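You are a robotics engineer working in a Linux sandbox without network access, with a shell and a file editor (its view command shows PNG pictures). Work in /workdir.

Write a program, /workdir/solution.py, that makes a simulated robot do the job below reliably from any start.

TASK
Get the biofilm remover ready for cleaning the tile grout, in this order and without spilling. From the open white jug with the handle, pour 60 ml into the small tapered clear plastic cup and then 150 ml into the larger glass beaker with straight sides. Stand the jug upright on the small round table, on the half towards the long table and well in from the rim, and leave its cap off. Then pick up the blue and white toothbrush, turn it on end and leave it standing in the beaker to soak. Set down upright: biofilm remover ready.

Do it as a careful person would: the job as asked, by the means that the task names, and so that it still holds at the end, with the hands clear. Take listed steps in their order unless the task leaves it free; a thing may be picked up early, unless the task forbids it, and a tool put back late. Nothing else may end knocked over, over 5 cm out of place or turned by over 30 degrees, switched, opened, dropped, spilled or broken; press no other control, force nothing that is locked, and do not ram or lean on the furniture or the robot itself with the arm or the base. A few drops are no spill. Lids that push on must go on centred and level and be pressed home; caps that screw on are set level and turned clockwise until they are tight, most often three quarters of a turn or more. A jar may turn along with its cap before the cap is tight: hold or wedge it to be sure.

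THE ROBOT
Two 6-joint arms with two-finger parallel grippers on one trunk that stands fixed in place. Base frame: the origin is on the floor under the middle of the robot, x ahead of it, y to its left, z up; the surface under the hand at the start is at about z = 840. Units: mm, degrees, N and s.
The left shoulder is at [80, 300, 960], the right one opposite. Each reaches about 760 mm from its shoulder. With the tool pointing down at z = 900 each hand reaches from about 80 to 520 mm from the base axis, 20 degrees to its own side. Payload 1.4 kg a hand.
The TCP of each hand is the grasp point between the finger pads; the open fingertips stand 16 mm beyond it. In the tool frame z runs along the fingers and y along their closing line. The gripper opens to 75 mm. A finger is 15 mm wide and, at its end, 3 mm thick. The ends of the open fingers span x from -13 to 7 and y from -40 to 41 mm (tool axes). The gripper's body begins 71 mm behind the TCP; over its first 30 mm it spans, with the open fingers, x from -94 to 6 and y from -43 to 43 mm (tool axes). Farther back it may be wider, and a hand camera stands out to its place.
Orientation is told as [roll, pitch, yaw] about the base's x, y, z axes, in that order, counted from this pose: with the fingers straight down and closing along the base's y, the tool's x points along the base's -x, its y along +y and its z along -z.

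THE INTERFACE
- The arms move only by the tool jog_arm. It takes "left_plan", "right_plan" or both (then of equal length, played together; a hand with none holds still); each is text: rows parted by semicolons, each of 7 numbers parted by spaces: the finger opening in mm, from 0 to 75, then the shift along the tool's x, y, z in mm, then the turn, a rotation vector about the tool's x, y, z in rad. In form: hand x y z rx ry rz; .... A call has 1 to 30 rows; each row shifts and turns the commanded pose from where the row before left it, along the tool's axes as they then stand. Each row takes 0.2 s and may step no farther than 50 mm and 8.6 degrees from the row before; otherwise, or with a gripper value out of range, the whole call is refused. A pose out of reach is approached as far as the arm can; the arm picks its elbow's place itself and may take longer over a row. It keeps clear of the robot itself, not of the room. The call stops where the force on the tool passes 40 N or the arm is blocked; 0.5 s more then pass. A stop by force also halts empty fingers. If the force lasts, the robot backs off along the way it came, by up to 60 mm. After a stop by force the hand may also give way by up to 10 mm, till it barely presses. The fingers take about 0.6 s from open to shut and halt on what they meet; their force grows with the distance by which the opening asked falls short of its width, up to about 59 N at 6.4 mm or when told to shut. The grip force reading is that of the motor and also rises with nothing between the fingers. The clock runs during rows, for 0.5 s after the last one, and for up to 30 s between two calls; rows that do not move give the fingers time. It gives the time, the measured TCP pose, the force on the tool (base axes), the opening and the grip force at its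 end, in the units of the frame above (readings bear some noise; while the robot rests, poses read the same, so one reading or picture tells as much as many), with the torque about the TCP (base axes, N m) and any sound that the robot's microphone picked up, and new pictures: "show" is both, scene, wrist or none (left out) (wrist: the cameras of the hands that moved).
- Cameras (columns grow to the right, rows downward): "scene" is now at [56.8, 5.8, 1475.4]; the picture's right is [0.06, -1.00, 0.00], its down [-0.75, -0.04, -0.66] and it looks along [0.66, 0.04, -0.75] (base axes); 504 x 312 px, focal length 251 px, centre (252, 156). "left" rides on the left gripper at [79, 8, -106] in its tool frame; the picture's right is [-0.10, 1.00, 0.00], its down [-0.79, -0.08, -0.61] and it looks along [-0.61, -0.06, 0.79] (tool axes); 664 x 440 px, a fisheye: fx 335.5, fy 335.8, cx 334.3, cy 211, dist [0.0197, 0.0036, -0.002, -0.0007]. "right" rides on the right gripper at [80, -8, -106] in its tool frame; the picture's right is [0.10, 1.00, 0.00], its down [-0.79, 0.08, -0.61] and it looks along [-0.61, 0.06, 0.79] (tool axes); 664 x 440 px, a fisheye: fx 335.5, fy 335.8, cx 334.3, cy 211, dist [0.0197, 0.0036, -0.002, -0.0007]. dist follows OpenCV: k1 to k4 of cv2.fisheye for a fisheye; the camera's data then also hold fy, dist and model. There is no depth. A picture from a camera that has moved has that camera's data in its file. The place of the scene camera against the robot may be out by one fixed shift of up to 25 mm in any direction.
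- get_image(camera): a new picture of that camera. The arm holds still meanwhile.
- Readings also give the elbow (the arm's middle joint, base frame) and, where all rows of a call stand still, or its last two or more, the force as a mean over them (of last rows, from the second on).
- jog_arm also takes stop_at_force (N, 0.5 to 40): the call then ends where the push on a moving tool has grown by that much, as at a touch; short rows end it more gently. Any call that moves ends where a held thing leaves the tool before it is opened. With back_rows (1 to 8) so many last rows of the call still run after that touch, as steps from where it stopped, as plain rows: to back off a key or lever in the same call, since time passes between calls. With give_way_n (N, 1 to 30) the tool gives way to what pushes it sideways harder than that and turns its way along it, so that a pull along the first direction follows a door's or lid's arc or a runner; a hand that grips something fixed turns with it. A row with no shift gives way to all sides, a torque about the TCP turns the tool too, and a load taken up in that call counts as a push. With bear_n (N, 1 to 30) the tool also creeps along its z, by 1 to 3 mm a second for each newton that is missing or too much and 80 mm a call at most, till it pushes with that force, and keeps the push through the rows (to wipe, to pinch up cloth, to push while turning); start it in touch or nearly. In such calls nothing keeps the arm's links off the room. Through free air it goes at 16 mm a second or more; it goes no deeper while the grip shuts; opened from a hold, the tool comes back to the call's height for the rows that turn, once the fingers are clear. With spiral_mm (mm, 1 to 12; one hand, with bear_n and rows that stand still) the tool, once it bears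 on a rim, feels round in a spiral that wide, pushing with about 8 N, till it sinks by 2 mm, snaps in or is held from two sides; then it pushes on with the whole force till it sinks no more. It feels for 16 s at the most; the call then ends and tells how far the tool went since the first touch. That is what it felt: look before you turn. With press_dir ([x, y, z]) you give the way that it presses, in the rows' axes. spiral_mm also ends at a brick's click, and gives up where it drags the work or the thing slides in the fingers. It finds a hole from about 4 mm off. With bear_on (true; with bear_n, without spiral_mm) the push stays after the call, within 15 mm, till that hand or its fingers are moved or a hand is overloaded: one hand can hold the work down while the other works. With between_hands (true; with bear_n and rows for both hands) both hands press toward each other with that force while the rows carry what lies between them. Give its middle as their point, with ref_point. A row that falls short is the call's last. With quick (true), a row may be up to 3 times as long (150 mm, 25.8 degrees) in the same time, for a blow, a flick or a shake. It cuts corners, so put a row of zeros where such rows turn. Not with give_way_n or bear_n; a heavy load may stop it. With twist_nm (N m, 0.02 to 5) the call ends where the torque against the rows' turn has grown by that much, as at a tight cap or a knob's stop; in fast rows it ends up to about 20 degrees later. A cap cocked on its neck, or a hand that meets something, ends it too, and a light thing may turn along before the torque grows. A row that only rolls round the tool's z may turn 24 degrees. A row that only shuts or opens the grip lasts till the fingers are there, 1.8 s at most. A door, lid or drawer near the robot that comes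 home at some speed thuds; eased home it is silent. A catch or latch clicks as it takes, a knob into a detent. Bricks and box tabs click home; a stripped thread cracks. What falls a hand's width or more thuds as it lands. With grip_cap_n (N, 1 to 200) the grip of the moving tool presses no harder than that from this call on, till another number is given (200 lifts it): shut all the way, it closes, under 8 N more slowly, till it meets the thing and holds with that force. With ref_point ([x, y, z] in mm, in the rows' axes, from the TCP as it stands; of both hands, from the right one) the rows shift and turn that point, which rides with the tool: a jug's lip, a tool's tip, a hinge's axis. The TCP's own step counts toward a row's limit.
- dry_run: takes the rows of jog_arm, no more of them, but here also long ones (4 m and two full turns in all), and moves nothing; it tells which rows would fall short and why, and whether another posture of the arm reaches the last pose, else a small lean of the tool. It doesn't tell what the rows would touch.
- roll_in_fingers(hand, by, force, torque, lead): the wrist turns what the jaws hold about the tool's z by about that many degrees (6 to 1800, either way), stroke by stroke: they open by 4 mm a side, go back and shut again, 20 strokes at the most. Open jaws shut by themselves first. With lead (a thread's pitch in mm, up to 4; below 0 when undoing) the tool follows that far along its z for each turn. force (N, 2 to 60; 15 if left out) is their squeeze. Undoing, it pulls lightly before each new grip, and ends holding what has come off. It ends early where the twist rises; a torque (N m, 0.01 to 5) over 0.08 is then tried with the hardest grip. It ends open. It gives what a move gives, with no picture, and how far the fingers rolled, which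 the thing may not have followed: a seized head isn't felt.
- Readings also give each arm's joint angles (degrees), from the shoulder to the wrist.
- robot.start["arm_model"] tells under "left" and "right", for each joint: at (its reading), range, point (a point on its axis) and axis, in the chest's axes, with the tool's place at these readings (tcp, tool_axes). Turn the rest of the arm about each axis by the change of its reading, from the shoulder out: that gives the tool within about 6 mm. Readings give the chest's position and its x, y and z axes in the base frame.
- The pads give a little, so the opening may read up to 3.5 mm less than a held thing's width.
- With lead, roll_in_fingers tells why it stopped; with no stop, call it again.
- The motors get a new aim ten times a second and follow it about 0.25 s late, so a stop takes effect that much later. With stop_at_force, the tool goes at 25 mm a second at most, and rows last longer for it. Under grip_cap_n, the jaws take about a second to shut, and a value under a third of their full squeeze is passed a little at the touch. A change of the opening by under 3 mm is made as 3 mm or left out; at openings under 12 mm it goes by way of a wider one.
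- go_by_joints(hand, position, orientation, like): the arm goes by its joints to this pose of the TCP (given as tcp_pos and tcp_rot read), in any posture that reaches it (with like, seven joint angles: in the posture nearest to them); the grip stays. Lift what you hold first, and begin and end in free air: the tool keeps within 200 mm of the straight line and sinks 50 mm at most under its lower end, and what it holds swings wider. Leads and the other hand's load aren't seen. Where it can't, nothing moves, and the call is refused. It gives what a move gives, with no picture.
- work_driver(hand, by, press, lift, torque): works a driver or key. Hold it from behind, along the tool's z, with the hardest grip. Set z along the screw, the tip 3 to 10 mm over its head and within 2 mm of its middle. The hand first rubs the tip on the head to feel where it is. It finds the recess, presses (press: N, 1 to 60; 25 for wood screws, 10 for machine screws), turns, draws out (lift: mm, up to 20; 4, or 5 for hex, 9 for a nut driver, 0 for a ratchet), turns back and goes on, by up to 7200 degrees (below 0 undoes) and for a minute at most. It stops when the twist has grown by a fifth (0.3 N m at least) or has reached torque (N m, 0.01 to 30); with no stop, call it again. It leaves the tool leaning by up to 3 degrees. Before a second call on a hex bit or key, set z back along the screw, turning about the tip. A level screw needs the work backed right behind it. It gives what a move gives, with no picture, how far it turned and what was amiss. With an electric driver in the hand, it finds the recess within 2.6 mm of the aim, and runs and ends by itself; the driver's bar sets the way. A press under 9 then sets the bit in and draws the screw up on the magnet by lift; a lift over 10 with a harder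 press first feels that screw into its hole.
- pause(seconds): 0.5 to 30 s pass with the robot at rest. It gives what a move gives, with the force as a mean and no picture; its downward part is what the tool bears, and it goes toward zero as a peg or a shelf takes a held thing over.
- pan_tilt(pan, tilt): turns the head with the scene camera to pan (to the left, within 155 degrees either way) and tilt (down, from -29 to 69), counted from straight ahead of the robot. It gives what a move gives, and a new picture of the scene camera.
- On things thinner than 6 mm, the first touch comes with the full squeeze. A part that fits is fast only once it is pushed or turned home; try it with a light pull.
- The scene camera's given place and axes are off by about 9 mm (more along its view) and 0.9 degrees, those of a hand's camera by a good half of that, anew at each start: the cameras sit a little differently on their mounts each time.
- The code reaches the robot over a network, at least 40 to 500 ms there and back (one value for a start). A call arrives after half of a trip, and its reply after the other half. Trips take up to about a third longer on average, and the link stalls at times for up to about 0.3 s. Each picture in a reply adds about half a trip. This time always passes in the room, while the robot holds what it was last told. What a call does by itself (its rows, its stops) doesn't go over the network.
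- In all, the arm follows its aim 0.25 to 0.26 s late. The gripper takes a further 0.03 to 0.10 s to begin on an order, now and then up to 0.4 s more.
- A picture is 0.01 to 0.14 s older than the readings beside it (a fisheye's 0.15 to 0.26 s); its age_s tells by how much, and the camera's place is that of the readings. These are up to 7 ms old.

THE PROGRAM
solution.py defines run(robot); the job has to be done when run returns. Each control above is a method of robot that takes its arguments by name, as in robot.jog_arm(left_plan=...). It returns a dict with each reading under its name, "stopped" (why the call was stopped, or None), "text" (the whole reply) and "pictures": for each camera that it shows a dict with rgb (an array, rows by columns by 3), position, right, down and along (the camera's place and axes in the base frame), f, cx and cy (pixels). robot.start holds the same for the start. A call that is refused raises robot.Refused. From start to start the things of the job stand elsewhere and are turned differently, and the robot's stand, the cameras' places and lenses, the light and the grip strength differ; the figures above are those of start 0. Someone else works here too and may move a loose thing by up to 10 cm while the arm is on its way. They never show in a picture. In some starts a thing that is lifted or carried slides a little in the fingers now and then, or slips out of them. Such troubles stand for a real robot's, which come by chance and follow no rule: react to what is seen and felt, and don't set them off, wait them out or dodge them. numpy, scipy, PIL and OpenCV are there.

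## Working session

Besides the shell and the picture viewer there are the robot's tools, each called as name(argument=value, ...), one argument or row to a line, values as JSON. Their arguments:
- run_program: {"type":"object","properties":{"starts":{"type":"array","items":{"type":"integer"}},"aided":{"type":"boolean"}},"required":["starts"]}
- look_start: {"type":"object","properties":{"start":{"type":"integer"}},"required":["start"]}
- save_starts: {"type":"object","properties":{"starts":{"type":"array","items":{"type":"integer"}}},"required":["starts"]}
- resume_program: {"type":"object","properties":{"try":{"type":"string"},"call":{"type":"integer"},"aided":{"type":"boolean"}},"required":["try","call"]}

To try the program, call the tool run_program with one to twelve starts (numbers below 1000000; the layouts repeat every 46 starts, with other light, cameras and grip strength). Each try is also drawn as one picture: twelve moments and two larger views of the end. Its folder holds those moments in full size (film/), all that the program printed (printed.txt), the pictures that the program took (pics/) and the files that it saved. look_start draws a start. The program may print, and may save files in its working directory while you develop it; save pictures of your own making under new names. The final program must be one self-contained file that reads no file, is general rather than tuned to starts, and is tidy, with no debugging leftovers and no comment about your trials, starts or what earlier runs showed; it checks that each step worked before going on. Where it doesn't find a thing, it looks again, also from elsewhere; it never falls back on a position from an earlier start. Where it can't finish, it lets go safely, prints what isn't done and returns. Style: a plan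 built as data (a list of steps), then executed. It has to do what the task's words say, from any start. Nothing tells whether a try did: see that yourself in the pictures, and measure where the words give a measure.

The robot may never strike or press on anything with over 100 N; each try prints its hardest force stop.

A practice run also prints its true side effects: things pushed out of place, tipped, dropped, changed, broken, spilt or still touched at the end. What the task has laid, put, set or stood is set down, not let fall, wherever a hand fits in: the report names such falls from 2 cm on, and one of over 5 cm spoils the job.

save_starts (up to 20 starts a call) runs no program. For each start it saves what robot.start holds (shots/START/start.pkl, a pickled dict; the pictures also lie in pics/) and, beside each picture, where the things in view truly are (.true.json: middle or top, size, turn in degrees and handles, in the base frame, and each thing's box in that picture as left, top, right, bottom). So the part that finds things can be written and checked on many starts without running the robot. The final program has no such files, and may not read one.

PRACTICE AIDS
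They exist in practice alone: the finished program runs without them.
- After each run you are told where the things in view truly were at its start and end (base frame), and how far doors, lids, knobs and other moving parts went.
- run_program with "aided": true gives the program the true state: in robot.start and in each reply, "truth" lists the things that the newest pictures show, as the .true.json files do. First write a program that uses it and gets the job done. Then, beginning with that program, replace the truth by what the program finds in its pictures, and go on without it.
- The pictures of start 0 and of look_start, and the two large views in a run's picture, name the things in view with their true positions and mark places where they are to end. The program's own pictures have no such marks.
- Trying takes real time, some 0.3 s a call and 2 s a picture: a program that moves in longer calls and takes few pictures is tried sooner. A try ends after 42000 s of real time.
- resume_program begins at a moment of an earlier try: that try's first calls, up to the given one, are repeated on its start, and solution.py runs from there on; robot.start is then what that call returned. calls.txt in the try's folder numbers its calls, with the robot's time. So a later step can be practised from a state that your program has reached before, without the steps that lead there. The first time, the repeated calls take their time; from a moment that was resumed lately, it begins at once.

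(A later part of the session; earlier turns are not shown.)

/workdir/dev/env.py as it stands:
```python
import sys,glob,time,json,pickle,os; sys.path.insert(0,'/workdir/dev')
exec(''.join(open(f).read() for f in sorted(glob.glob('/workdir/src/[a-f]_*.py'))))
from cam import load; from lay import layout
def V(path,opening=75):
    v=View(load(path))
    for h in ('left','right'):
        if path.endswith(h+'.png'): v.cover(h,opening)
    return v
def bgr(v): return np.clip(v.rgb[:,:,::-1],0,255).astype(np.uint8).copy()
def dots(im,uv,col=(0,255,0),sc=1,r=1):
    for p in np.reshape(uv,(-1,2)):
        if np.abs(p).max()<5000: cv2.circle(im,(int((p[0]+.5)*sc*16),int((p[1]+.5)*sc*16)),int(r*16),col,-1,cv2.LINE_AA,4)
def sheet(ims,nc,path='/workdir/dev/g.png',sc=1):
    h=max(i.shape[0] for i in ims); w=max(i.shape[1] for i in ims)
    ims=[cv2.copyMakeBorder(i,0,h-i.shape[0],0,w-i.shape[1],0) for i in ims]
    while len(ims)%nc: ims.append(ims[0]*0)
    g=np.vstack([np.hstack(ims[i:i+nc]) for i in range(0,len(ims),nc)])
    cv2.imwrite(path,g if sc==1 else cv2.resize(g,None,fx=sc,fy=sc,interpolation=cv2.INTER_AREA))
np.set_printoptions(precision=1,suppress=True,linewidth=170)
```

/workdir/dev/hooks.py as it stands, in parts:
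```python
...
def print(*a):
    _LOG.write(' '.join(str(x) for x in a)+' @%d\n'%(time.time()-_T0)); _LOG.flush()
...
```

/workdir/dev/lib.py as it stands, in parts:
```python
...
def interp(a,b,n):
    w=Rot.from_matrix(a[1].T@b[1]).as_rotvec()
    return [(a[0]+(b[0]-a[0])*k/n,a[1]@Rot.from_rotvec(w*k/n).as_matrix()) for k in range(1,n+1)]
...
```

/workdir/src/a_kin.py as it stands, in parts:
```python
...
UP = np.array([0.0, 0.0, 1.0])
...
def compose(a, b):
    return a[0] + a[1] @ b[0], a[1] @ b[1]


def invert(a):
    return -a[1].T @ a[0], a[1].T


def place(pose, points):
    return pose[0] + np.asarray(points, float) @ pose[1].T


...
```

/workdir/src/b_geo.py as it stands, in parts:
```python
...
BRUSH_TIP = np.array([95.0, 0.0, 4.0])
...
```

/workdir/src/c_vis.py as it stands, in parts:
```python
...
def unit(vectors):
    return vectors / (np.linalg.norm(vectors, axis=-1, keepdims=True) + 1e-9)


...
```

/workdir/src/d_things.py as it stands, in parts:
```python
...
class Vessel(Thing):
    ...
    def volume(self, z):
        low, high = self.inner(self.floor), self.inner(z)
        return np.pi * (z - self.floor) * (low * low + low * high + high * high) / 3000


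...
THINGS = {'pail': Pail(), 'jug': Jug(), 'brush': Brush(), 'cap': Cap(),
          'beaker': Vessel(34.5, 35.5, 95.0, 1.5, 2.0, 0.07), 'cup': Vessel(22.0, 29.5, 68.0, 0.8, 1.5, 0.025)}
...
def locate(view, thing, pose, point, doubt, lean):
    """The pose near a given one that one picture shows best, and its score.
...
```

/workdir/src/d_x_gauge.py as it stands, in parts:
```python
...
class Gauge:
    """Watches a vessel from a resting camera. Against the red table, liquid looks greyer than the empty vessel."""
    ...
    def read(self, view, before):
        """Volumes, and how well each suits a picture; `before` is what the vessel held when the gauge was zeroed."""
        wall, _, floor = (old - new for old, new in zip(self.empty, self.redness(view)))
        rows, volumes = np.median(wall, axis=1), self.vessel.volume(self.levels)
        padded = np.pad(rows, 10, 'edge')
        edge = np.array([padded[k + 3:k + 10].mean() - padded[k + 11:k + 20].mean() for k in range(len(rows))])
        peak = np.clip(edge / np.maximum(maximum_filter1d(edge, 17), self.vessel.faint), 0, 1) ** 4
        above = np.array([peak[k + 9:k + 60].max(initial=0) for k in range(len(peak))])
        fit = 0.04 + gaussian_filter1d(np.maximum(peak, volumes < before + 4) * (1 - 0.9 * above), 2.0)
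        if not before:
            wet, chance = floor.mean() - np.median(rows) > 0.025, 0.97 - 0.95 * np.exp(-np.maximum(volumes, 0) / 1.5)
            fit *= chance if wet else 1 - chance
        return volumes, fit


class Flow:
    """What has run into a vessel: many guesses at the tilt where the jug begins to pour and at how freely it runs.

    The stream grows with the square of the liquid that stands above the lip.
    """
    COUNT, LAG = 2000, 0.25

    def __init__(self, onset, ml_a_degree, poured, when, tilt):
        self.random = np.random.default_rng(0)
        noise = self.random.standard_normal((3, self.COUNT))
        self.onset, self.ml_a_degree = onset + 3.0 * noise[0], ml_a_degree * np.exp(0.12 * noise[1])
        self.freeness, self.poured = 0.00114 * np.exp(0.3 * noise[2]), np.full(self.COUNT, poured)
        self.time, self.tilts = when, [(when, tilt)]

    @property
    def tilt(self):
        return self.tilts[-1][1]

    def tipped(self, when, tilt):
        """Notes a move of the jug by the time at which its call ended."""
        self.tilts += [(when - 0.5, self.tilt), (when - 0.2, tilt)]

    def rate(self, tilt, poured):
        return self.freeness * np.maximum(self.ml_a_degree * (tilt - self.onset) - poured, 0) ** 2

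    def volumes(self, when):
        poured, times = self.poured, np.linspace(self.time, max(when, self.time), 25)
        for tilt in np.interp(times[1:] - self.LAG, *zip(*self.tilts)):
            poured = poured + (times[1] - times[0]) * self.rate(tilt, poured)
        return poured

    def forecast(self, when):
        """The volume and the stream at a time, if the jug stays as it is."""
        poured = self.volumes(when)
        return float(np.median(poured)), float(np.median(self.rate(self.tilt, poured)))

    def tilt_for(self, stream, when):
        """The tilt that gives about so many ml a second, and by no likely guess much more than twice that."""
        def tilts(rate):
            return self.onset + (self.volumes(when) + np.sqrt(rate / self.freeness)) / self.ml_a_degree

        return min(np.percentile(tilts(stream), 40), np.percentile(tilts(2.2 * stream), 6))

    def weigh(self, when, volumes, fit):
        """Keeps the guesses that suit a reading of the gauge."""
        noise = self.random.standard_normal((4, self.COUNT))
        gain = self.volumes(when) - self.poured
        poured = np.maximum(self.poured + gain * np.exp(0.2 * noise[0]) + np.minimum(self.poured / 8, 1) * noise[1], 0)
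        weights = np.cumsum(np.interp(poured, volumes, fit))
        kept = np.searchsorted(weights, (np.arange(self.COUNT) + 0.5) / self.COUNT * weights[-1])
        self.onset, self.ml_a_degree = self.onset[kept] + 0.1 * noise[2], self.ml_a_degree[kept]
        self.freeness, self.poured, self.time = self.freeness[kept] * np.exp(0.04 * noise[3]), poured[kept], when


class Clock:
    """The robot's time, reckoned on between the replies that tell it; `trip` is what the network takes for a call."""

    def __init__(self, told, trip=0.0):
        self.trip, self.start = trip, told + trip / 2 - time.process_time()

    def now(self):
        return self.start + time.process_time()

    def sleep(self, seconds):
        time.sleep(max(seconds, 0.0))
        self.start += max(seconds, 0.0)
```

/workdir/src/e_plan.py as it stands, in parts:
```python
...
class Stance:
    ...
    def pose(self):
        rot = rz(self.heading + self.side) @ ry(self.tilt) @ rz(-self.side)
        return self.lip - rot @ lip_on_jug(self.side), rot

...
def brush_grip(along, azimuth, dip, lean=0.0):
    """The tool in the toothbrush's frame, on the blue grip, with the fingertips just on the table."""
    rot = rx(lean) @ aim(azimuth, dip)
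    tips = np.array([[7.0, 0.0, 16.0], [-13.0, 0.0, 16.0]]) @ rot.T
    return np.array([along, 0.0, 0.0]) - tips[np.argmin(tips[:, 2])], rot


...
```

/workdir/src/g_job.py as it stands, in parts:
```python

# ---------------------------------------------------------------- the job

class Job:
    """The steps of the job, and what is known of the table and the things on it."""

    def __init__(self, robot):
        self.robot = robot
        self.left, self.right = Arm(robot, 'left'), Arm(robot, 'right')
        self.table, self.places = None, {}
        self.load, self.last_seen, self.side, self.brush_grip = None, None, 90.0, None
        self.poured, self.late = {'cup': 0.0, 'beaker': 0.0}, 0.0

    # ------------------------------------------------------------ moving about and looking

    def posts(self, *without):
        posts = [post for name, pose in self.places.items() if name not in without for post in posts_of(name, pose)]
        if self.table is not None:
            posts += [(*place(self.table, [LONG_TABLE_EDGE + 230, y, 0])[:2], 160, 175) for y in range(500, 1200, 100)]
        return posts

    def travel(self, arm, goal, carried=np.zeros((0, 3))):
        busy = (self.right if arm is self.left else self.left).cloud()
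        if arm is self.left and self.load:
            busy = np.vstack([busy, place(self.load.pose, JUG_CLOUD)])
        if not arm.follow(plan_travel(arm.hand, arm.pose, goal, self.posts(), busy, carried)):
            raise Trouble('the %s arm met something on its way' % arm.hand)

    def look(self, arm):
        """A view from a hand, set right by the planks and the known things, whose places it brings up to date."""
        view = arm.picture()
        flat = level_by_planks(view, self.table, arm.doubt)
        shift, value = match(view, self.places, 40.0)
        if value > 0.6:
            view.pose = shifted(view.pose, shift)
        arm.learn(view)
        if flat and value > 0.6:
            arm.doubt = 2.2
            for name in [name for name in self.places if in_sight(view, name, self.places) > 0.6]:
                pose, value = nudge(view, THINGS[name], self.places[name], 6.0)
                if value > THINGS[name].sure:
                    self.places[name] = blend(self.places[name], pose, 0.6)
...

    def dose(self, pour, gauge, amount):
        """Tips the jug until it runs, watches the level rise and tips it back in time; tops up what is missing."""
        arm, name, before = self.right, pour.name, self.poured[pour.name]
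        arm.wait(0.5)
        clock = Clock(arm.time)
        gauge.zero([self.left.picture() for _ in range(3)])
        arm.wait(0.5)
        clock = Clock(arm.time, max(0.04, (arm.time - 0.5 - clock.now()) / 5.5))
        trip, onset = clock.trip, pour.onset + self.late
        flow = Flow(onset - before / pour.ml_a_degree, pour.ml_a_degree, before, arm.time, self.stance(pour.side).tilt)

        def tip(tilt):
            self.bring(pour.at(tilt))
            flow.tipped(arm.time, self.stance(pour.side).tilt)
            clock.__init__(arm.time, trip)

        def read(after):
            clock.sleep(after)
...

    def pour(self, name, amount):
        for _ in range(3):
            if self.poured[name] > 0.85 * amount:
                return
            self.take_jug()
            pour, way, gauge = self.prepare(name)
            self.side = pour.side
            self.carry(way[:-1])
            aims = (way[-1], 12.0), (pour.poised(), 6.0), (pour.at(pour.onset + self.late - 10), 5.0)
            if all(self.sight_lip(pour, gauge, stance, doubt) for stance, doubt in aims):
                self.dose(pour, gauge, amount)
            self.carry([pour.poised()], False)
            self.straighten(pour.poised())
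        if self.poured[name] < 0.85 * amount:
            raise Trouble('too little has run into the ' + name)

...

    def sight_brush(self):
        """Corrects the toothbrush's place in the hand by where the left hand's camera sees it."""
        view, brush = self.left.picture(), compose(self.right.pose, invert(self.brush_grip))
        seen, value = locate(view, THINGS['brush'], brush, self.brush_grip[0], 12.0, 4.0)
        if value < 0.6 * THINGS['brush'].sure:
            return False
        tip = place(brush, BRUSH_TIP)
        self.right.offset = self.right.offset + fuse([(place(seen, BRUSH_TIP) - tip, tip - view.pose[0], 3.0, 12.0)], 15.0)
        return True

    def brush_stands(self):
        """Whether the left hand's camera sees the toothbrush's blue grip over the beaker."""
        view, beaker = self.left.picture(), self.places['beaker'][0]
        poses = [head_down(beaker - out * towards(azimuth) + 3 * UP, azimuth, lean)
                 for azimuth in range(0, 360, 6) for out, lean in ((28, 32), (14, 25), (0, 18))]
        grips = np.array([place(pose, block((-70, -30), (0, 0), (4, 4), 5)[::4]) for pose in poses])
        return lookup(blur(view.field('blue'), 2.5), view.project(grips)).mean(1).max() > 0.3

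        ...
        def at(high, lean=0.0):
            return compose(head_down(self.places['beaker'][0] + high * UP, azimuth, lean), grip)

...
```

View /workdir/dev/g.png

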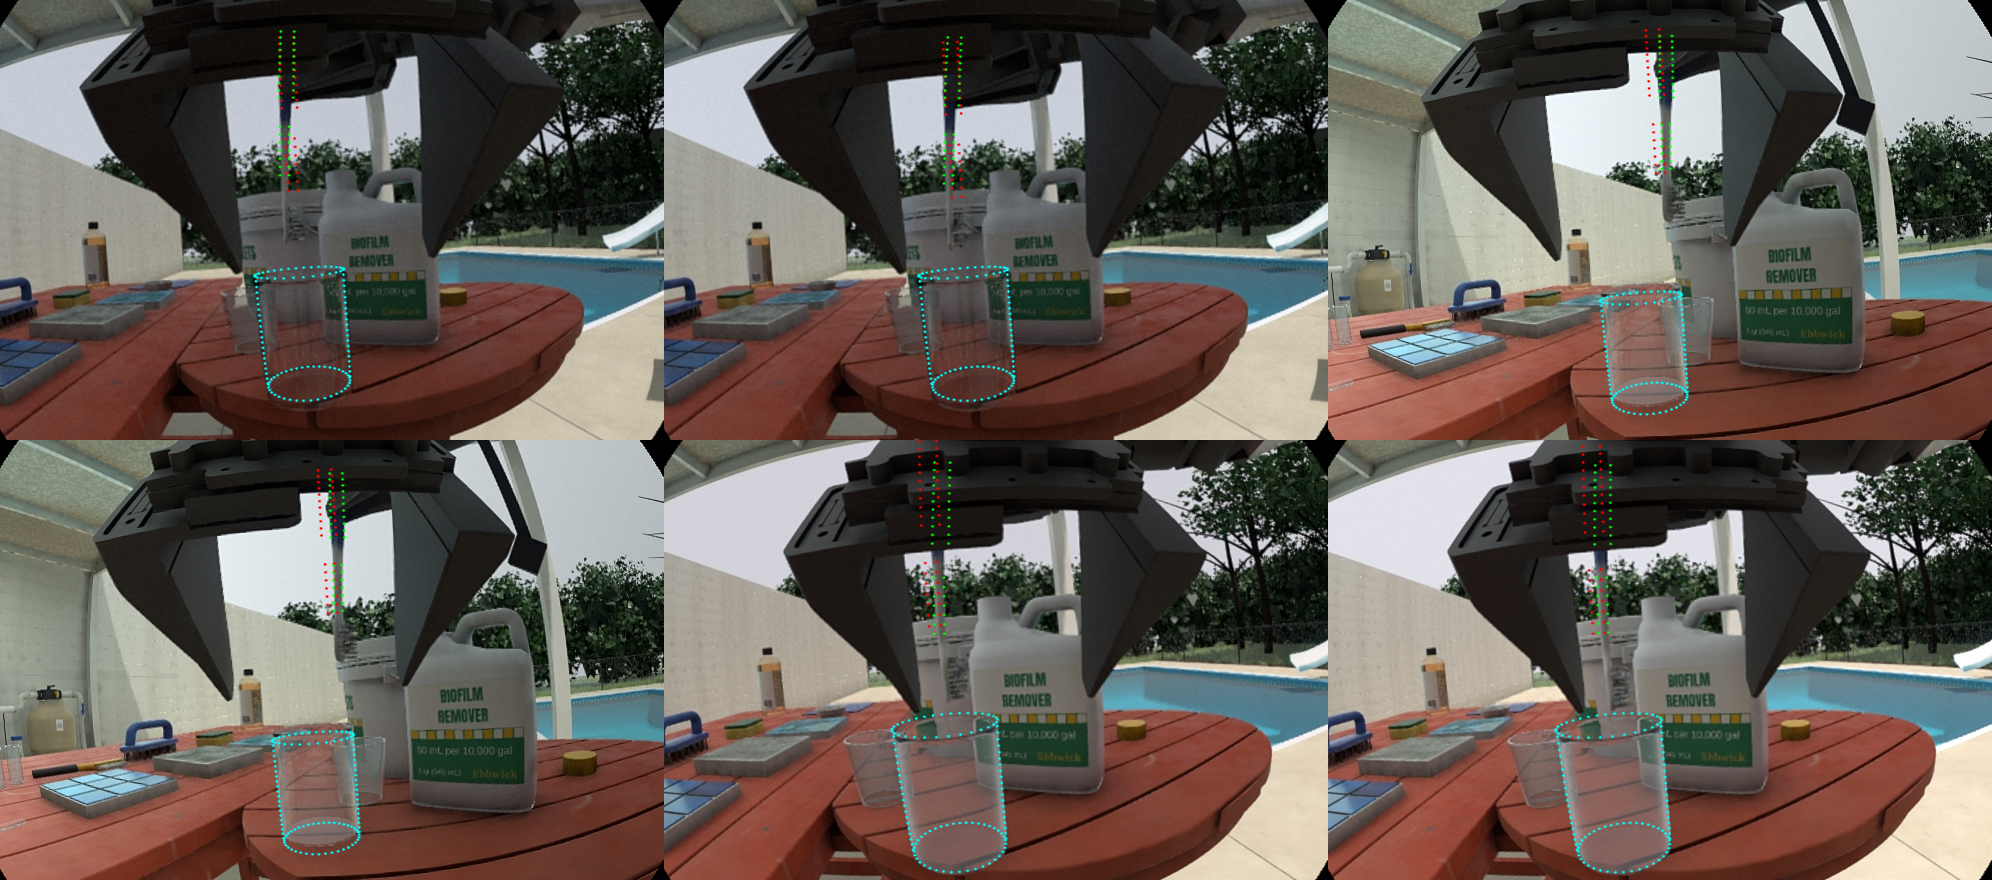

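```bash
cd /workdir; python3 - <<'E'
f='src/g_job.py'; s=open(f).read()
def between(a,b,new):
    global s
    i=s.index(a); j=s.index(b,i); s=s[:i]+new+s[j:]
between("    def sight_brush","    def brush_stands",'''    def sight_brush(self):
        """Corrects the right arm's pose by how far to the side the left hand's camera sees the toothbrush's head."""
        view, brush = self.left.picture(), compose(self.right.pose, invert(self.brush_grip))
        seen, value = locate(view, THINGS['brush'], brush, self.brush_grip[0], 12.0, 3.0)
        if value > 0.4:
            tip = place(brush, BRUSH_TIP) - view.pose[0]
            aside, sight = unit(np.cross(UP, tip)), place(seen, BRUSH_TIP) - view.pose[0]
            self.right.offset = self.right.offset + aside * (unit(sight) @ aside) * np.linalg.norm(tip)

''')
between("    def dose(","    def pour(",'''    def dose(self, pour, gauge, amount):
        """Pours into a vessel, and tops up if that leaves it short."""
        dose = Dose(self, pour, gauge)
        for _ in range(3):
            dose.run(amount)
            if self.poured[pour.name] > 0.93 * amount:
                break
        self.late = 0.7 * (dose.onset() - pour.onset)

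''')
s=s.replace('''

# ---------------------------------------------------------------- the job

''','''

# ---------------------------------------------------------------- the job

class Dose:
    """A pour that is timed by the gauge. Pictures tell no time, so the robot's clock is reckoned on between moves."""

    def __init__(self, job, pour, gauge):
        self.job, self.pour, self.gauge, self.before = job, pour, gauge, job.poured[pour.name]
        self.trip = self.epoch = 0.0
        job.right.wait(0.5)
        self.set_clock()
        gauge.zero([job.left.picture() for _ in range(3)])
        job.right.wait(0.5)
        self.trip = max(0.04, (job.right.time - 0.5 - self.now()) / 5.5)
        self.set_clock()
        self.flow = Flow(pour.onset + job.late - self.before / pour.ml_a_degree, pour.ml_a_degree, self.before,
                         self.now(), job.stance(pour.side).tilt)

    def set_clock(self):
        self.epoch = self.job.right.time + self.trip / 2 - time.process_time()

    def now(self):
        return self.epoch + time.process_time()

    def sleep(self, seconds):
        time.sleep(max(seconds, 0.0))
        self.epoch += max(seconds, 0.0)

    def onset(self):
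        return float(np.median(self.flow.onset)) + self.before / self.pour.ml_a_degree

    def tip(self, tilt):
        self.job.bring(self.pour.at(tilt))
        self.set_clock()
        self.flow.tipped(self.job.right.time, self.job.stance(self.pour.side).tilt)

    def read(self, after):
        self.sleep(after)
        asked, view = self.now(), self.job.left.picture()
        self.epoch += 1.5 * self.trip
        self.flow.weigh(asked + self.trip / 2 - view.age, *self.gauge.read(view, self.before))
        self.job.poured[self.pour.name] = self.flow.forecast(self.now())[0]

    def run(self, amount):
        """Tips the jug until it runs well, watches the level rise and tips it back in time."""
        flow, trip, moved = self.flow, self.trip, False
        for _ in range(50):
            poured, stream = flow.forecast(self.now() + trip / 2 + 0.35 + Flow.LAG)
            short, wait = amount - poured, max(0.0, 0.45 - trip if moved else 0.3 - 1.5 * trip)
            if short < max(stream * (wait + 1.5 * trip + 0.2), 0.02 * amount):
                self.sleep(min(short / max(stream, 1.0), 2.0))
                break
            wanted = np.clip(short / (1.6 + 2 * trip), 6.0, 6.0 + amount / 7.5)
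            tilt = min(flow.tilt_for(wanted, self.now() + 1.0), flow.tilt + 4, self.pour.onset + 16)
            moved = not moved and tilt > flow.tilt + 0.9 and short > stream * (1.4 + 2 * trip)
            if moved:
                self.tip(tilt)
            else:
                self.read(wait)
        self.tip(flow.tilt - 10)
        for after in (0.8, 0.3, 0.3):
            self.read(after)


''')
open(f,'w').write(s)
f='src/d_x_gauge.py'; s=open(f).read(); s=s[:s.index('\n\nclass Clock')]; open(f,'w').write(s)
E
cat > dev/t_dose.py <<'E'
exec(open('/workdir/dev/env.py').read()); exec(open('/workdir/src/g_job.py').read())
import types
class T:
    def sleep(s,x): W.adv(x)
    def process_time(s): return W.cpu
time=T()
class World:
    def __init__(s,rng,name,amount):
        s.rng=rng; s.t=0; s.cpu=0; s.trip=rng.uniform(.04,.5); s.on=70+rng.normal(0,2.5); s.k=.00114*np.exp(rng.normal(0,.3)); s.m=30*np.exp(rng.normal(0,.12)); s.p=rng.uniform(1.6,2.2)
        s.V=0; s.knots=[(0,60.)]; s.hist=[(0,0)]; s.lag=rng.uniform(.1,.5); s.weak=0; s.awake=0; s.peak=0; s.ves=THINGS[name]; s.bias=rng.normal(0,.7); s.n=0
        s.poured={name:0.}; s.late=0; s.right=s.left=s; s.time=0; s.tilt=60.; s.log=[]
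    def adv(s,dt):
        for _ in range(int(round(dt/.02))):
            s.t+=.02; E=max(0,s.m*(np.interp(s.t-s.lag,*zip(*s.knots))-s.on)-s.V); q=s.k*1e4*(E/100)**s.p; s.V+=q*.02; s.hist.append((s.t,s.V)); s.weak+=q*.02*(q<8); s.peak=max(s.peak,q)
    def half(s,k=1): s.adv(k*s.trip/2*(1+s.rng.exponential(.25))+(s.rng.random()<.03)*.3)
    def work(s,x): s.cpu+=x; s.adv(x)
    def wait(s,x): s.half(); s.adv(x); s.time=round(s.t,1); s.half()
    def bring(s,tilt):
        s.work(.02); s.half(); tilt+=s.rng.normal(0,.4); s.knots+=[(s.t+.2,s.tilt),(s.t+.5,tilt)]; s.tilt=tilt; s.adv(.7); s.time=round(s.t,1); s.half(); s.log.append('%.1f:%.1f'%(s.t,tilt-s.on))
    def stance(s,side): return s
    def picture(s):
        s.half(); v=types.SimpleNamespace(age=.2,V=np.interp(s.t-.2,*zip(*s.hist))); s.half(2); s.work(.06); s.n+=1; return v
    def zero(s,v): pass
    def read(s,v,before):
        z=np.arange(0,s.ves.height-8,.5); vol=s.ves.volume(z); h=np.interp(v.V,vol,z)+s.bias+s.rng.normal(0,1.2)
        peak=np.exp(-.5*((z-h)/.8)**2)*(v.V>3)*(s.rng.random()>.15); above=np.array([peak[k+9:k+60].max(initial=0) for k in range(len(peak))])
        fit=.04+gaussian_filter1d(np.maximum(peak,vol<4)*(1-.9*above),2.); ch=.97-.95*np.exp(-np.maximum(vol,0)/1.5)
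        return vol,fit*(ch if v.V>1 else 1-ch)
for name,amount in(('cup',60),('beaker',150)):
    out=[]
    for i in range(int(sys.argv[1])):
        W=World(np.random.default_rng(i),name,amount); pour=types.SimpleNamespace(name=name,onset=70.,ml_a_degree=30.,side=80,at=lambda t:t)
        Job.dose(W,pour,W,amount); W.adv(1); out.append((W.V-amount,W.poured[name]-W.V,W.t,W.weak,W.peak,W.n,len(W.log)))
        if i<4 or abs(W.V/amount-1)>.15: print(name,i,'trip %.2f'%W.trip,np.array(out[-1]),' '.join(W.log))
    o=np.array(out); print('err bel t weak peak pics moves: mean',o.mean(0),'sd',o.std(0),'min',o.min(0),'max',o.max(0))
E
time python3 dev/t_dose.py 60
```

```text
cup 0 trip 0.33 [109.2 -19.   23.9   4.2  36.7  14.    8. ] 5.3:-5.6 7.2:-2.1 9.1:1.4 10.9:5.5 12.7:6.3 14.5:7.4 16.4:8.4 19.4:-1.9
cup 1 trip 0.28 [ 0.9 -2.7 29.8 16.8 14.5 19.  11. ] 4.5:-8.0 6.3:-4.5 8.0:-0.8 9.7:2.2 11.5:3.8 14.0:5.3 16.4:-5.3 20.7:-1.4 22.4:3.1 24.2:4.3 25.3:-5.1
cup 2 trip 0.16 [ 0.   0.6 16.4  4.2 15.5 14.   6. ] 3.4:-5.3 5.0:-1.2 6.5:2.2 8.0:5.5 9.6:6.7 13.0:-3.4
cup 3 trip 0.08 [ 4.8 -6.7 11.8  2.  20.3 16.   4. ] 3.0:0.8 4.3:4.1 5.6:5.5 8.7:-4.4
cup 4 trip 0.47 [26.3 -2.  23.7  7.3 31.4 11.   6. ] 6.8:-6.4 9.4:-2.5 11.6:1.4 13.8:3.3 16.3:5.3 18.6:-4.7
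cup 5 trip 0.41 [10.3 -1.7 20.   1.9 18.3 10.   5. ] 5.7:-2.7 7.7:0.5 10.0:4.2 12.1:5.4 15.1:-5.1
cup 8 trip 0.19 [90.3 -1.5 25.   7.5 29.7 18.  10. ] 3.8:-2.0 5.3:2.4 6.9:6.2 8.4:8.0 10.9:-2.9 15.0:1.0 16.6:4.5 18.1:8.6 19.7:10.6 21.3:0.1
cup 9 trip 0.44 [15.7  4.2 23.9  1.2 21.7 11.   6. ] 7.3:-7.0 9.2:-3.1 11.4:0.5 13.3:4.4 15.3:6.2 18.7:-4.2
cup 13 trip 0.44 [ 86.1 -13.7  19.9   4.4  31.2  10.    5. ] 5.9:1.1 7.8:5.4 10.0:6.7 12.4:8.2 14.5:-2.9
cup 21 trip 0.40 [10.  -0.6 23.9  6.6 20.  12.   7. ] 5.6:-9.6 7.7:-5.5 9.6:-1.0 12.0:1.9 14.1:4.6 16.3:5.8 18.6:-4.0
cup 24 trip 0.19 [45.5  1.1 18.4  4.5 19.5 13.   8. ] 3.7:-6.1 5.2:-1.4 6.8:2.0 8.4:5.5 10.0:6.4 11.6:7.4 13.1:7.9 14.8:-1.0
cup 26 trip 0.27 [ 9.7 -3.  12.3  0.4 37.2  9.   3. ] 4.3:2.4 5.9:4.7 8.2:-5.8
cup 27 trip 0.36 [17.3  0.1 21.4  0.8 33.4 11.   6. ] 6.0:-8.0 7.9:-4.0 9.9:0.2 11.7:4.3 13.8:6.7 16.3:-3.1
cup 31 trip 0.46 [25.3  1.3 33.5  3.6 21.4 17.   9. ] 6.0:-6.9 8.1:-2.7 10.2:1.1 12.5:4.9 16.1:-5.6 21.8:-2.0 24.0:2.0 26.0:6.6 28.4:-3.9
cup 34 trip 0.04 [206.1 -12.1  21.   11.7  57.8  20.   12. ] 2.5:-2.8 3.8:1.1 5.0:5.3 6.2:6.8 7.4:7.6 8.7:9.3 9.9:-0.8 12.7:3.4 14.0:7.6 15.5:9.8 16.7:11.2 18.2:1.2
cup 37 trip 0.36 [109.   -6.6  33.   10.4  26.1  21.   10. ] 5.7:-4.8 7.6:-1.5 9.5:2.1 11.4:6.4 15.3:-3.7 19.9:0.1 21.7:3.7 23.7:8.5 25.6:9.6 28.5:-0.4
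cup 38 trip 0.26 [16.5 -1.  19.5  9.1 18.  12.   7. ] 4.3:-6.5 6.1:-2.5 8.0:2.0 10.3:3.4 11.9:4.2 13.6:5.2 15.6:-5.6
cup 40 trip 0.38 [17.9  2.4 19.6  0.9 20.5 11.   5. ] 5.2:-3.6 7.1:0.2 9.0:4.2 10.9:5.4 14.7:-4.7
cup 42 trip 0.40 [112.   -7.   22.4   4.7  31.9  12.    7. ] 5.4:-3.2 7.3:1.1 9.3:5.1 11.6:5.8 13.6:7.1 15.8:8.2 17.7:-1.8
cup 45 trip 0.30 [83.  -0.2 30.   2.  33.9 20.  10. ] 4.7:-4.4 6.5:0.3 8.5:3.7 10.2:4.6 13.3:-6.1 18.0:-2.1 19.9:1.4 21.6:5.3 23.5:7.9 25.9:-1.0
cup 48 trip 0.22 [ 96.4 -13.6  28.4   8.5  36.5  20.   11. ] 4.4:-8.4 6.0:-4.9 7.9:-0.7 9.4:1.7 11.0:4.9 14.0:-5.1 17.9:-1.4 19.5:3.0 21.1:6.6 22.8:8.2 24.4:-1.8
cup 50 trip 0.40 [ 91.  -11.8  37.8  22.4  23.2  21.   10. ] 5.7:-5.3 7.9:-1.1 10.0:3.2 11.9:4.8 17.4:-4.6 22.7:-1.0 24.7:2.7 26.6:6.7 28.8:9.0 33.0:-0.6
cup 52 trip 0.32 [106.8  -7.6  31.9   9.9  23.7  20.   11. ] 4.7:-6.5 6.6:-2.1 8.6:2.3 10.5:5.4 13.9:-4.6 18.2:-0.8 20.0:2.9 21.8:7.0 23.5:8.2 25.3:9.3 27.7:-0.8
cup 55 trip 0.42 [ 295.6 -123.2   37.4    6.5   39.9   21.    11. ] 5.8:1.5 7.9:6.0 9.9:7.4 12.1:8.3 14.1:10.1 18.6:-0.7 23.9:3.2 25.9:7.0 27.8:11.8 29.9:13.4 32.7:3.7
cup 57 trip 0.35 [84.1 -1.  22.2  1.3 35.2 13.   7. ] 5.3:-7.2 7.1:-3.5 8.9:0.4 11.0:4.2 13.8:5.4 15.7:6.6 17.7:-3.0
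err bel t weak peak pics moves: mean [28.4 -4.  21.9 13.5 21.1 15.8  6.6] sd [55.  16.2  5.7 14.5  9.4  4.2  2. ] min [  -4.5 -123.2   11.8    0.4    8.1    9.     3. ] max [295.6   4.2  37.8  58.7  57.8  27.   12. ]
beaker 0 trip 0.33 [51.9  1.6 22.7  4.3 45.3 13.   8. ] 5.3:-5.6 7.2:-2.1 9.1:1.4 10.9:6.1 12.7:8.0 14.5:9.1 16.4:10.0 18.3:0.3
beaker 1 trip 0.28 [-0.4 -1.4 26.  20.7 23.2 19.   9. ] 4.5:-8.0 6.3:-4.5 8.0:-0.8 9.7:2.8 11.5:5.4 13.2:7.1 14.9:7.3 16.6:8.5 22.0:-1.4
beaker 2 trip 0.16 [ 1.8 -3.7 22.  12.  24.3 24.   8. ] 3.4:-5.3 5.0:-1.2 6.5:2.2 8.0:6.2 9.6:8.4 11.4:9.1 12.9:10.4 18.5:0.5
beaker 3 trip 0.08 [ 8.1 -7.8 15.1  2.  30.9 19.   6. ] 3.0:0.8 4.3:4.1 5.6:6.9 7.0:8.2 8.5:9.0 12.1:-1.4
beaker 13 trip 0.44 [27.4  1.9 19.9  4.5 43.2 10.   5. ] 5.9:1.1 7.8:5.4 10.0:8.3 12.4:9.5 14.5:-1.5
beaker 31 trip 0.46 [31.4  3.5 28.8 14.4 35.4 16.   7. ] 6.0:-6.9 8.1:-2.7 10.2:1.1 12.5:5.3 14.9:7.3 21.4:11.1 23.5:1.2
beaker 34 trip 0.04 [65.5  1.9 13.   3.2 76.9 12.   7. ] 2.5:-2.8 3.8:1.1 5.0:5.3 6.2:7.9 7.4:8.5 8.7:10.3 9.9:0.1
beaker 37 trip 0.36 [ 24.6 -10.3  23.9   6.3  30.8  14.    7. ] 5.7:-4.8 7.6:-1.5 9.5:2.1 11.4:7.0 13.2:8.0 15.1:9.2 19.6:-0.8
beaker 42 trip 0.40 [46.8 -3.1 22.4  4.6 34.1 12.   7. ] 5.4:-3.2 7.3:1.1 9.3:5.1 11.6:6.8 13.6:8.0 15.8:9.0 17.7:-1.1
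beaker 55 trip 0.42 [252.9 -33.3  26.6   5.8  50.4  14.    8. ] 5.8:1.5 7.9:6.0 9.9:8.6 12.1:10.0 14.1:12.5 16.4:13.8 19.3:14.6 21.5:4.2
err bel t weak peak pics moves: mean [10.3 -1.3 23.   8.9 32.8 16.6  7.2] sd [34.5  5.4  4.4 10.1 11.4  3.3  1.2] min [-11.3 -33.3  13.    0.5  16.9  10.    3. ] max [252.9   4.9  33.5  41.7  76.9  26.   10. ]
real	0m8.220s
user	0m8.293s
sys	0m0.100s
```

```bash
cd /workdir; python3 - <<'E'
f='src/d_x_gauge.py'; s=open(f).read(); s=s[:s.index('class Flow')]
s=s.replace('''        above = np.array([peak[k + 9:k + 60].max(initial=0) for k in range(len(peak))])
        fit = 0.04 + gaussian_filter1d(np.maximum(peak, volumes < before + 4) * (1 - 0.9 * above), 2.0)
        if not before:
            wet, chance = floor.mean() - np.median(rows) > 0.025, 0.97 - 0.95 * np.exp(-np.maximum(volumes, 0) / 1.5)
            fit *= chance if wet else 1 - chance
        return volumes, fit
''','''        return volumes, self.weigh(peak, volumes - before, None if before else floor.mean() - np.median(rows) > 0.025)

    @staticmethod
    def weigh(peak, gains, wet):
        above = np.array([peak[k + 9:k + 60].max(initial=0) for k in range(len(peak))])
        top = peak * (1 - 0.9 * above)
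        fit = 0.02 + gaussian_filter1d(top, 3.0) + 0.5 * gaussian_filter1d(top, 12.0) + 0.1 * (1 - peak.max()) * (gains < 4)
        chance = 0.98 - 0.96 * np.exp(-np.maximum(gains, 0) / 1.5)
        return fit if wet is None else fit * (chance if wet else 1 - chance)
''')
s+='''class Flow:
    """What has run into a vessel: many guesses at the tilt where the jug begins to pour and at how freely it runs.

    The stream grows about with the square of the liquid that stands above the lip.
    """
    COUNT = 5000

    def __init__(self, onset, ml_a_degree, poured, when, tilt):
        noise = np.random.default_rng(0).standard_normal((4, self.COUNT))
        self.onset, self.ml_a_degree = onset + 3.0 * noise[0], ml_a_degree * np.exp(0.12 * noise[1])
        self.freeness, self.lag = 0.00114 * np.exp(0.35 * noise[2]), 0.25 * np.exp(0.4 * noise[3])
        self.poured, self.belief = np.full(self.COUNT, poured), np.zeros(self.COUNT)
        self.time, self.tilts = when, [(when, tilt)]

    @property
    def tilt(self):
        return self.tilts[-1][1]

    def tipped(self, when, tilt):
        """Notes a move of the jug by the time at which its call ended."""
        self.tilts += [(when - 0.5, self.tilt), (when - 0.2, tilt)]

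    def likely(self, values, share=0.5):
        """The value that a share of the guesses, weighed by the readings, lies below."""
        order = np.argsort(values)
        weights = np.cumsum(np.exp(self.belief[order] - self.belief.max()))
        return float(values[order[np.searchsorted(weights, share * weights[-1])]])

    def stream(self, tilt, poured):
        return self.freeness * np.maximum(self.ml_a_degree * (tilt - self.onset) - poured, 0) ** 2

    def volumes(self, when):
        poured, span = self.poured, np.maximum(when - self.time, 0) / 16
        for step in range(16):
            tilt = np.interp(self.time + (step + 0.5) * span - self.lag, *zip(*self.tilts))
            stream = self.stream(tilt, poured)
            poured = poured + span * stream / (1 + span * np.sqrt(self.freeness * stream))
        return poured

    def forecast(self, when):
        """The volume and the last stream, were the jug tipped back at a time."""
        poured = self.volumes(when + self.lag)
        return self.likely(poured), self.likely(self.stream(self.tilt, poured))

    def tilt_for(self, stream, when):
        """The tilt that gives about so many ml a second, and by no likely guess much more than twice that."""
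        poured = self.volumes(when)
        return min(self.likely(self.onset + (poured + np.sqrt(times * stream / self.freeness)) / self.ml_a_degree, share)
                   for times, share in ((1.0, 0.4), (2.0, 0.06)))

    def weigh(self, when, volumes, fit):
        """Takes in a reading of the gauge; older ones fade."""
        self.poured, self.time = self.volumes(when), when
        self.belief = 0.85 * self.belief + np.log(np.interp(self.poured, volumes, fit))
'''
open(f,'w').write(s)
f='src/g_job.py'; s=open(f).read()
s=s.replace("flow.forecast(self.now() + trip / 2 + 0.35 + Flow.LAG)","flow.forecast(self.now() + trip / 2 + 0.35)").replace("float(np.median(self.flow.onset))","self.flow.likely(self.flow.onset)")
s=s.replace("self.flow.forecast(self.now())[0]","self.flow.likely(self.flow.poured)")
open(f,'w').write(s)
f='dev/t_dose.py'; s=open(f).read()
i=s.index("; above=np.array"); j=s.index("for name,amount")
s=s[:i]+"\n        return vol,Gauge.weigh(peak,vol,v.V>1)\n"+s[j:]
open(f,'w').write(s)
E
time python3 dev/t_dose.py 80
```

```text
cup 0 trip 0.33 [ 3.   0.5 18.7  4.2 30.  12.   5. ] 5.3:-5.6 7.2:-2.1 9.1:1.4 10.9:5.0 14.2:-4.7
cup 1 trip 0.28 [ 2.8 -2.7 22.5 25.  15.8 19.   6. ] 4.5:-8.0 6.3:-4.5 8.0:-0.9 9.7:1.6 11.5:4.7 18.3:-5.5
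cup 2 trip 0.16 [-0.3  1.6 17.7 14.  13.  17.   6. ] 3.4:-5.3 5.0:-1.2 6.5:2.2 8.0:5.0 9.9:6.2 14.1:-3.8
cup 3 trip 0.08 [ 2.4 -5.4 13.   8.  15.7 19.   4. ] 3.0:0.8 4.3:4.1 6.1:4.7 10.0:-5.8
cup 13 trip 0.44 [17.8  1.6 16.4  4.5 31.2  9.   3. ] 5.9:1.1 7.8:5.4 11.7:-4.6
cup 30 trip 0.15 [ 9.3 -3.8 18.3  5.5 16.5 17.   7. ] 3.4:-8.2 4.8:-4.7 6.3:-0.6 7.7:2.3 9.2:5.0 11.6:6.0 14.3:-4.2
cup 32 trip 0.11 [ 9.5 -1.9 15.   1.2 30.1 15.   6. ] 3.3:-8.1 4.7:-3.9 6.2:0.4 7.6:3.0 9.0:5.5 11.8:-4.3
cup 34 trip 0.04 [43.  -1.9 10.8  3.2 53.6 11.   5. ] 2.5:-2.8 3.8:1.1 5.0:5.0 6.2:6.4 7.7:-4.0
cup 37 trip 0.36 [10.  -4.4 19.8  6.4 23.2 13.   5. ] 5.7:-4.8 7.6:-1.5 9.5:2.1 11.4:6.0 15.3:-4.1
cup 40 trip 0.38 [14.1  1.2 19.8  0.8 18.3 11.   5. ] 5.2:-3.6 7.1:0.2 9.0:4.2 10.9:5.1 14.9:-5.0
cup 42 trip 0.40 [30.3 -1.  18.9  4.7 27.1 11.   5. ] 5.4:-3.2 7.3:1.1 9.3:4.6 11.6:5.1 14.4:-4.8
cup 55 trip 0.42 [160.1 -91.4  22.3   5.9  39.9  12.    6. ] 5.8:1.5 7.9:6.0 9.9:7.2 12.1:7.7 14.1:9.2 17.6:-0.9
cup 62 trip 0.32 [20.5 -0.9 16.3  8.3 27.6 10.   5. ] 4.7:-1.9 6.5:2.7 8.2:5.7 10.0:7.4 12.0:-2.8
err bel t weak peak pics moves: mean [ 4.  -1.2 20.9 19.4 17.9 15.7  5.8] sd [19.1 10.4  4.5 16.1  7.8  3.9  1.5] min [ -8.1 -91.4  10.8   0.4   7.4   9.    3. ] max [160.1   7.9  34.1  60.9  53.6  25.   12. ]
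beaker 0 trip 0.33 [-1.4  4.4 21.7  4.2 45.3 14.   6. ] 5.3:-5.6 7.2:-2.1 9.1:1.4 10.9:6.1 12.7:7.5 17.4:-2.3
beaker 1 trip 0.28 [-2.1  0.2 25.9 18.8 22.4 19.   9. ] 4.5:-8.0 6.3:-4.5 8.0:-0.8 9.7:2.8 11.5:5.3 13.2:6.9 14.9:7.0 16.6:8.5 21.9:-1.4
beaker 2 trip 0.16 [-5.2 -0.9 20.3  3.9 21.6 16.   9. ] 3.4:-5.3 5.0:-1.2 6.5:2.2 8.0:6.2 9.6:7.9 11.4:8.8 12.9:10.0 15.1:11.7 16.9:1.1
beaker 3 trip 0.08 [  9.5 -14.5  16.1   2.   28.9  24.    6. ] 3.0:0.8 4.3:4.1 5.6:6.4 7.0:7.8 8.5:8.6 13.1:-1.5
beaker 55 trip 0.42 [135.7   1.7  22.3   5.8  48.6  12.    6. ] 5.8:1.5 7.9:6.0 9.9:8.4 12.1:9.5 14.1:11.5 17.6:1.4
err bel t weak peak pics moves: mean [ 1.  -0.1 23.5 10.8 30.4 17.1  7.1] sd [16.3  3.9  4.4 11.3 10.   3.2  1.3] min [-12.  -14.5  11.8   0.4  16.5  11.    3. ] max [135.7   8.   35.4  50.7  75.3  24.   10. ]
real	0m17.244s
user	0m17.277s
sys	0m0.112s
```

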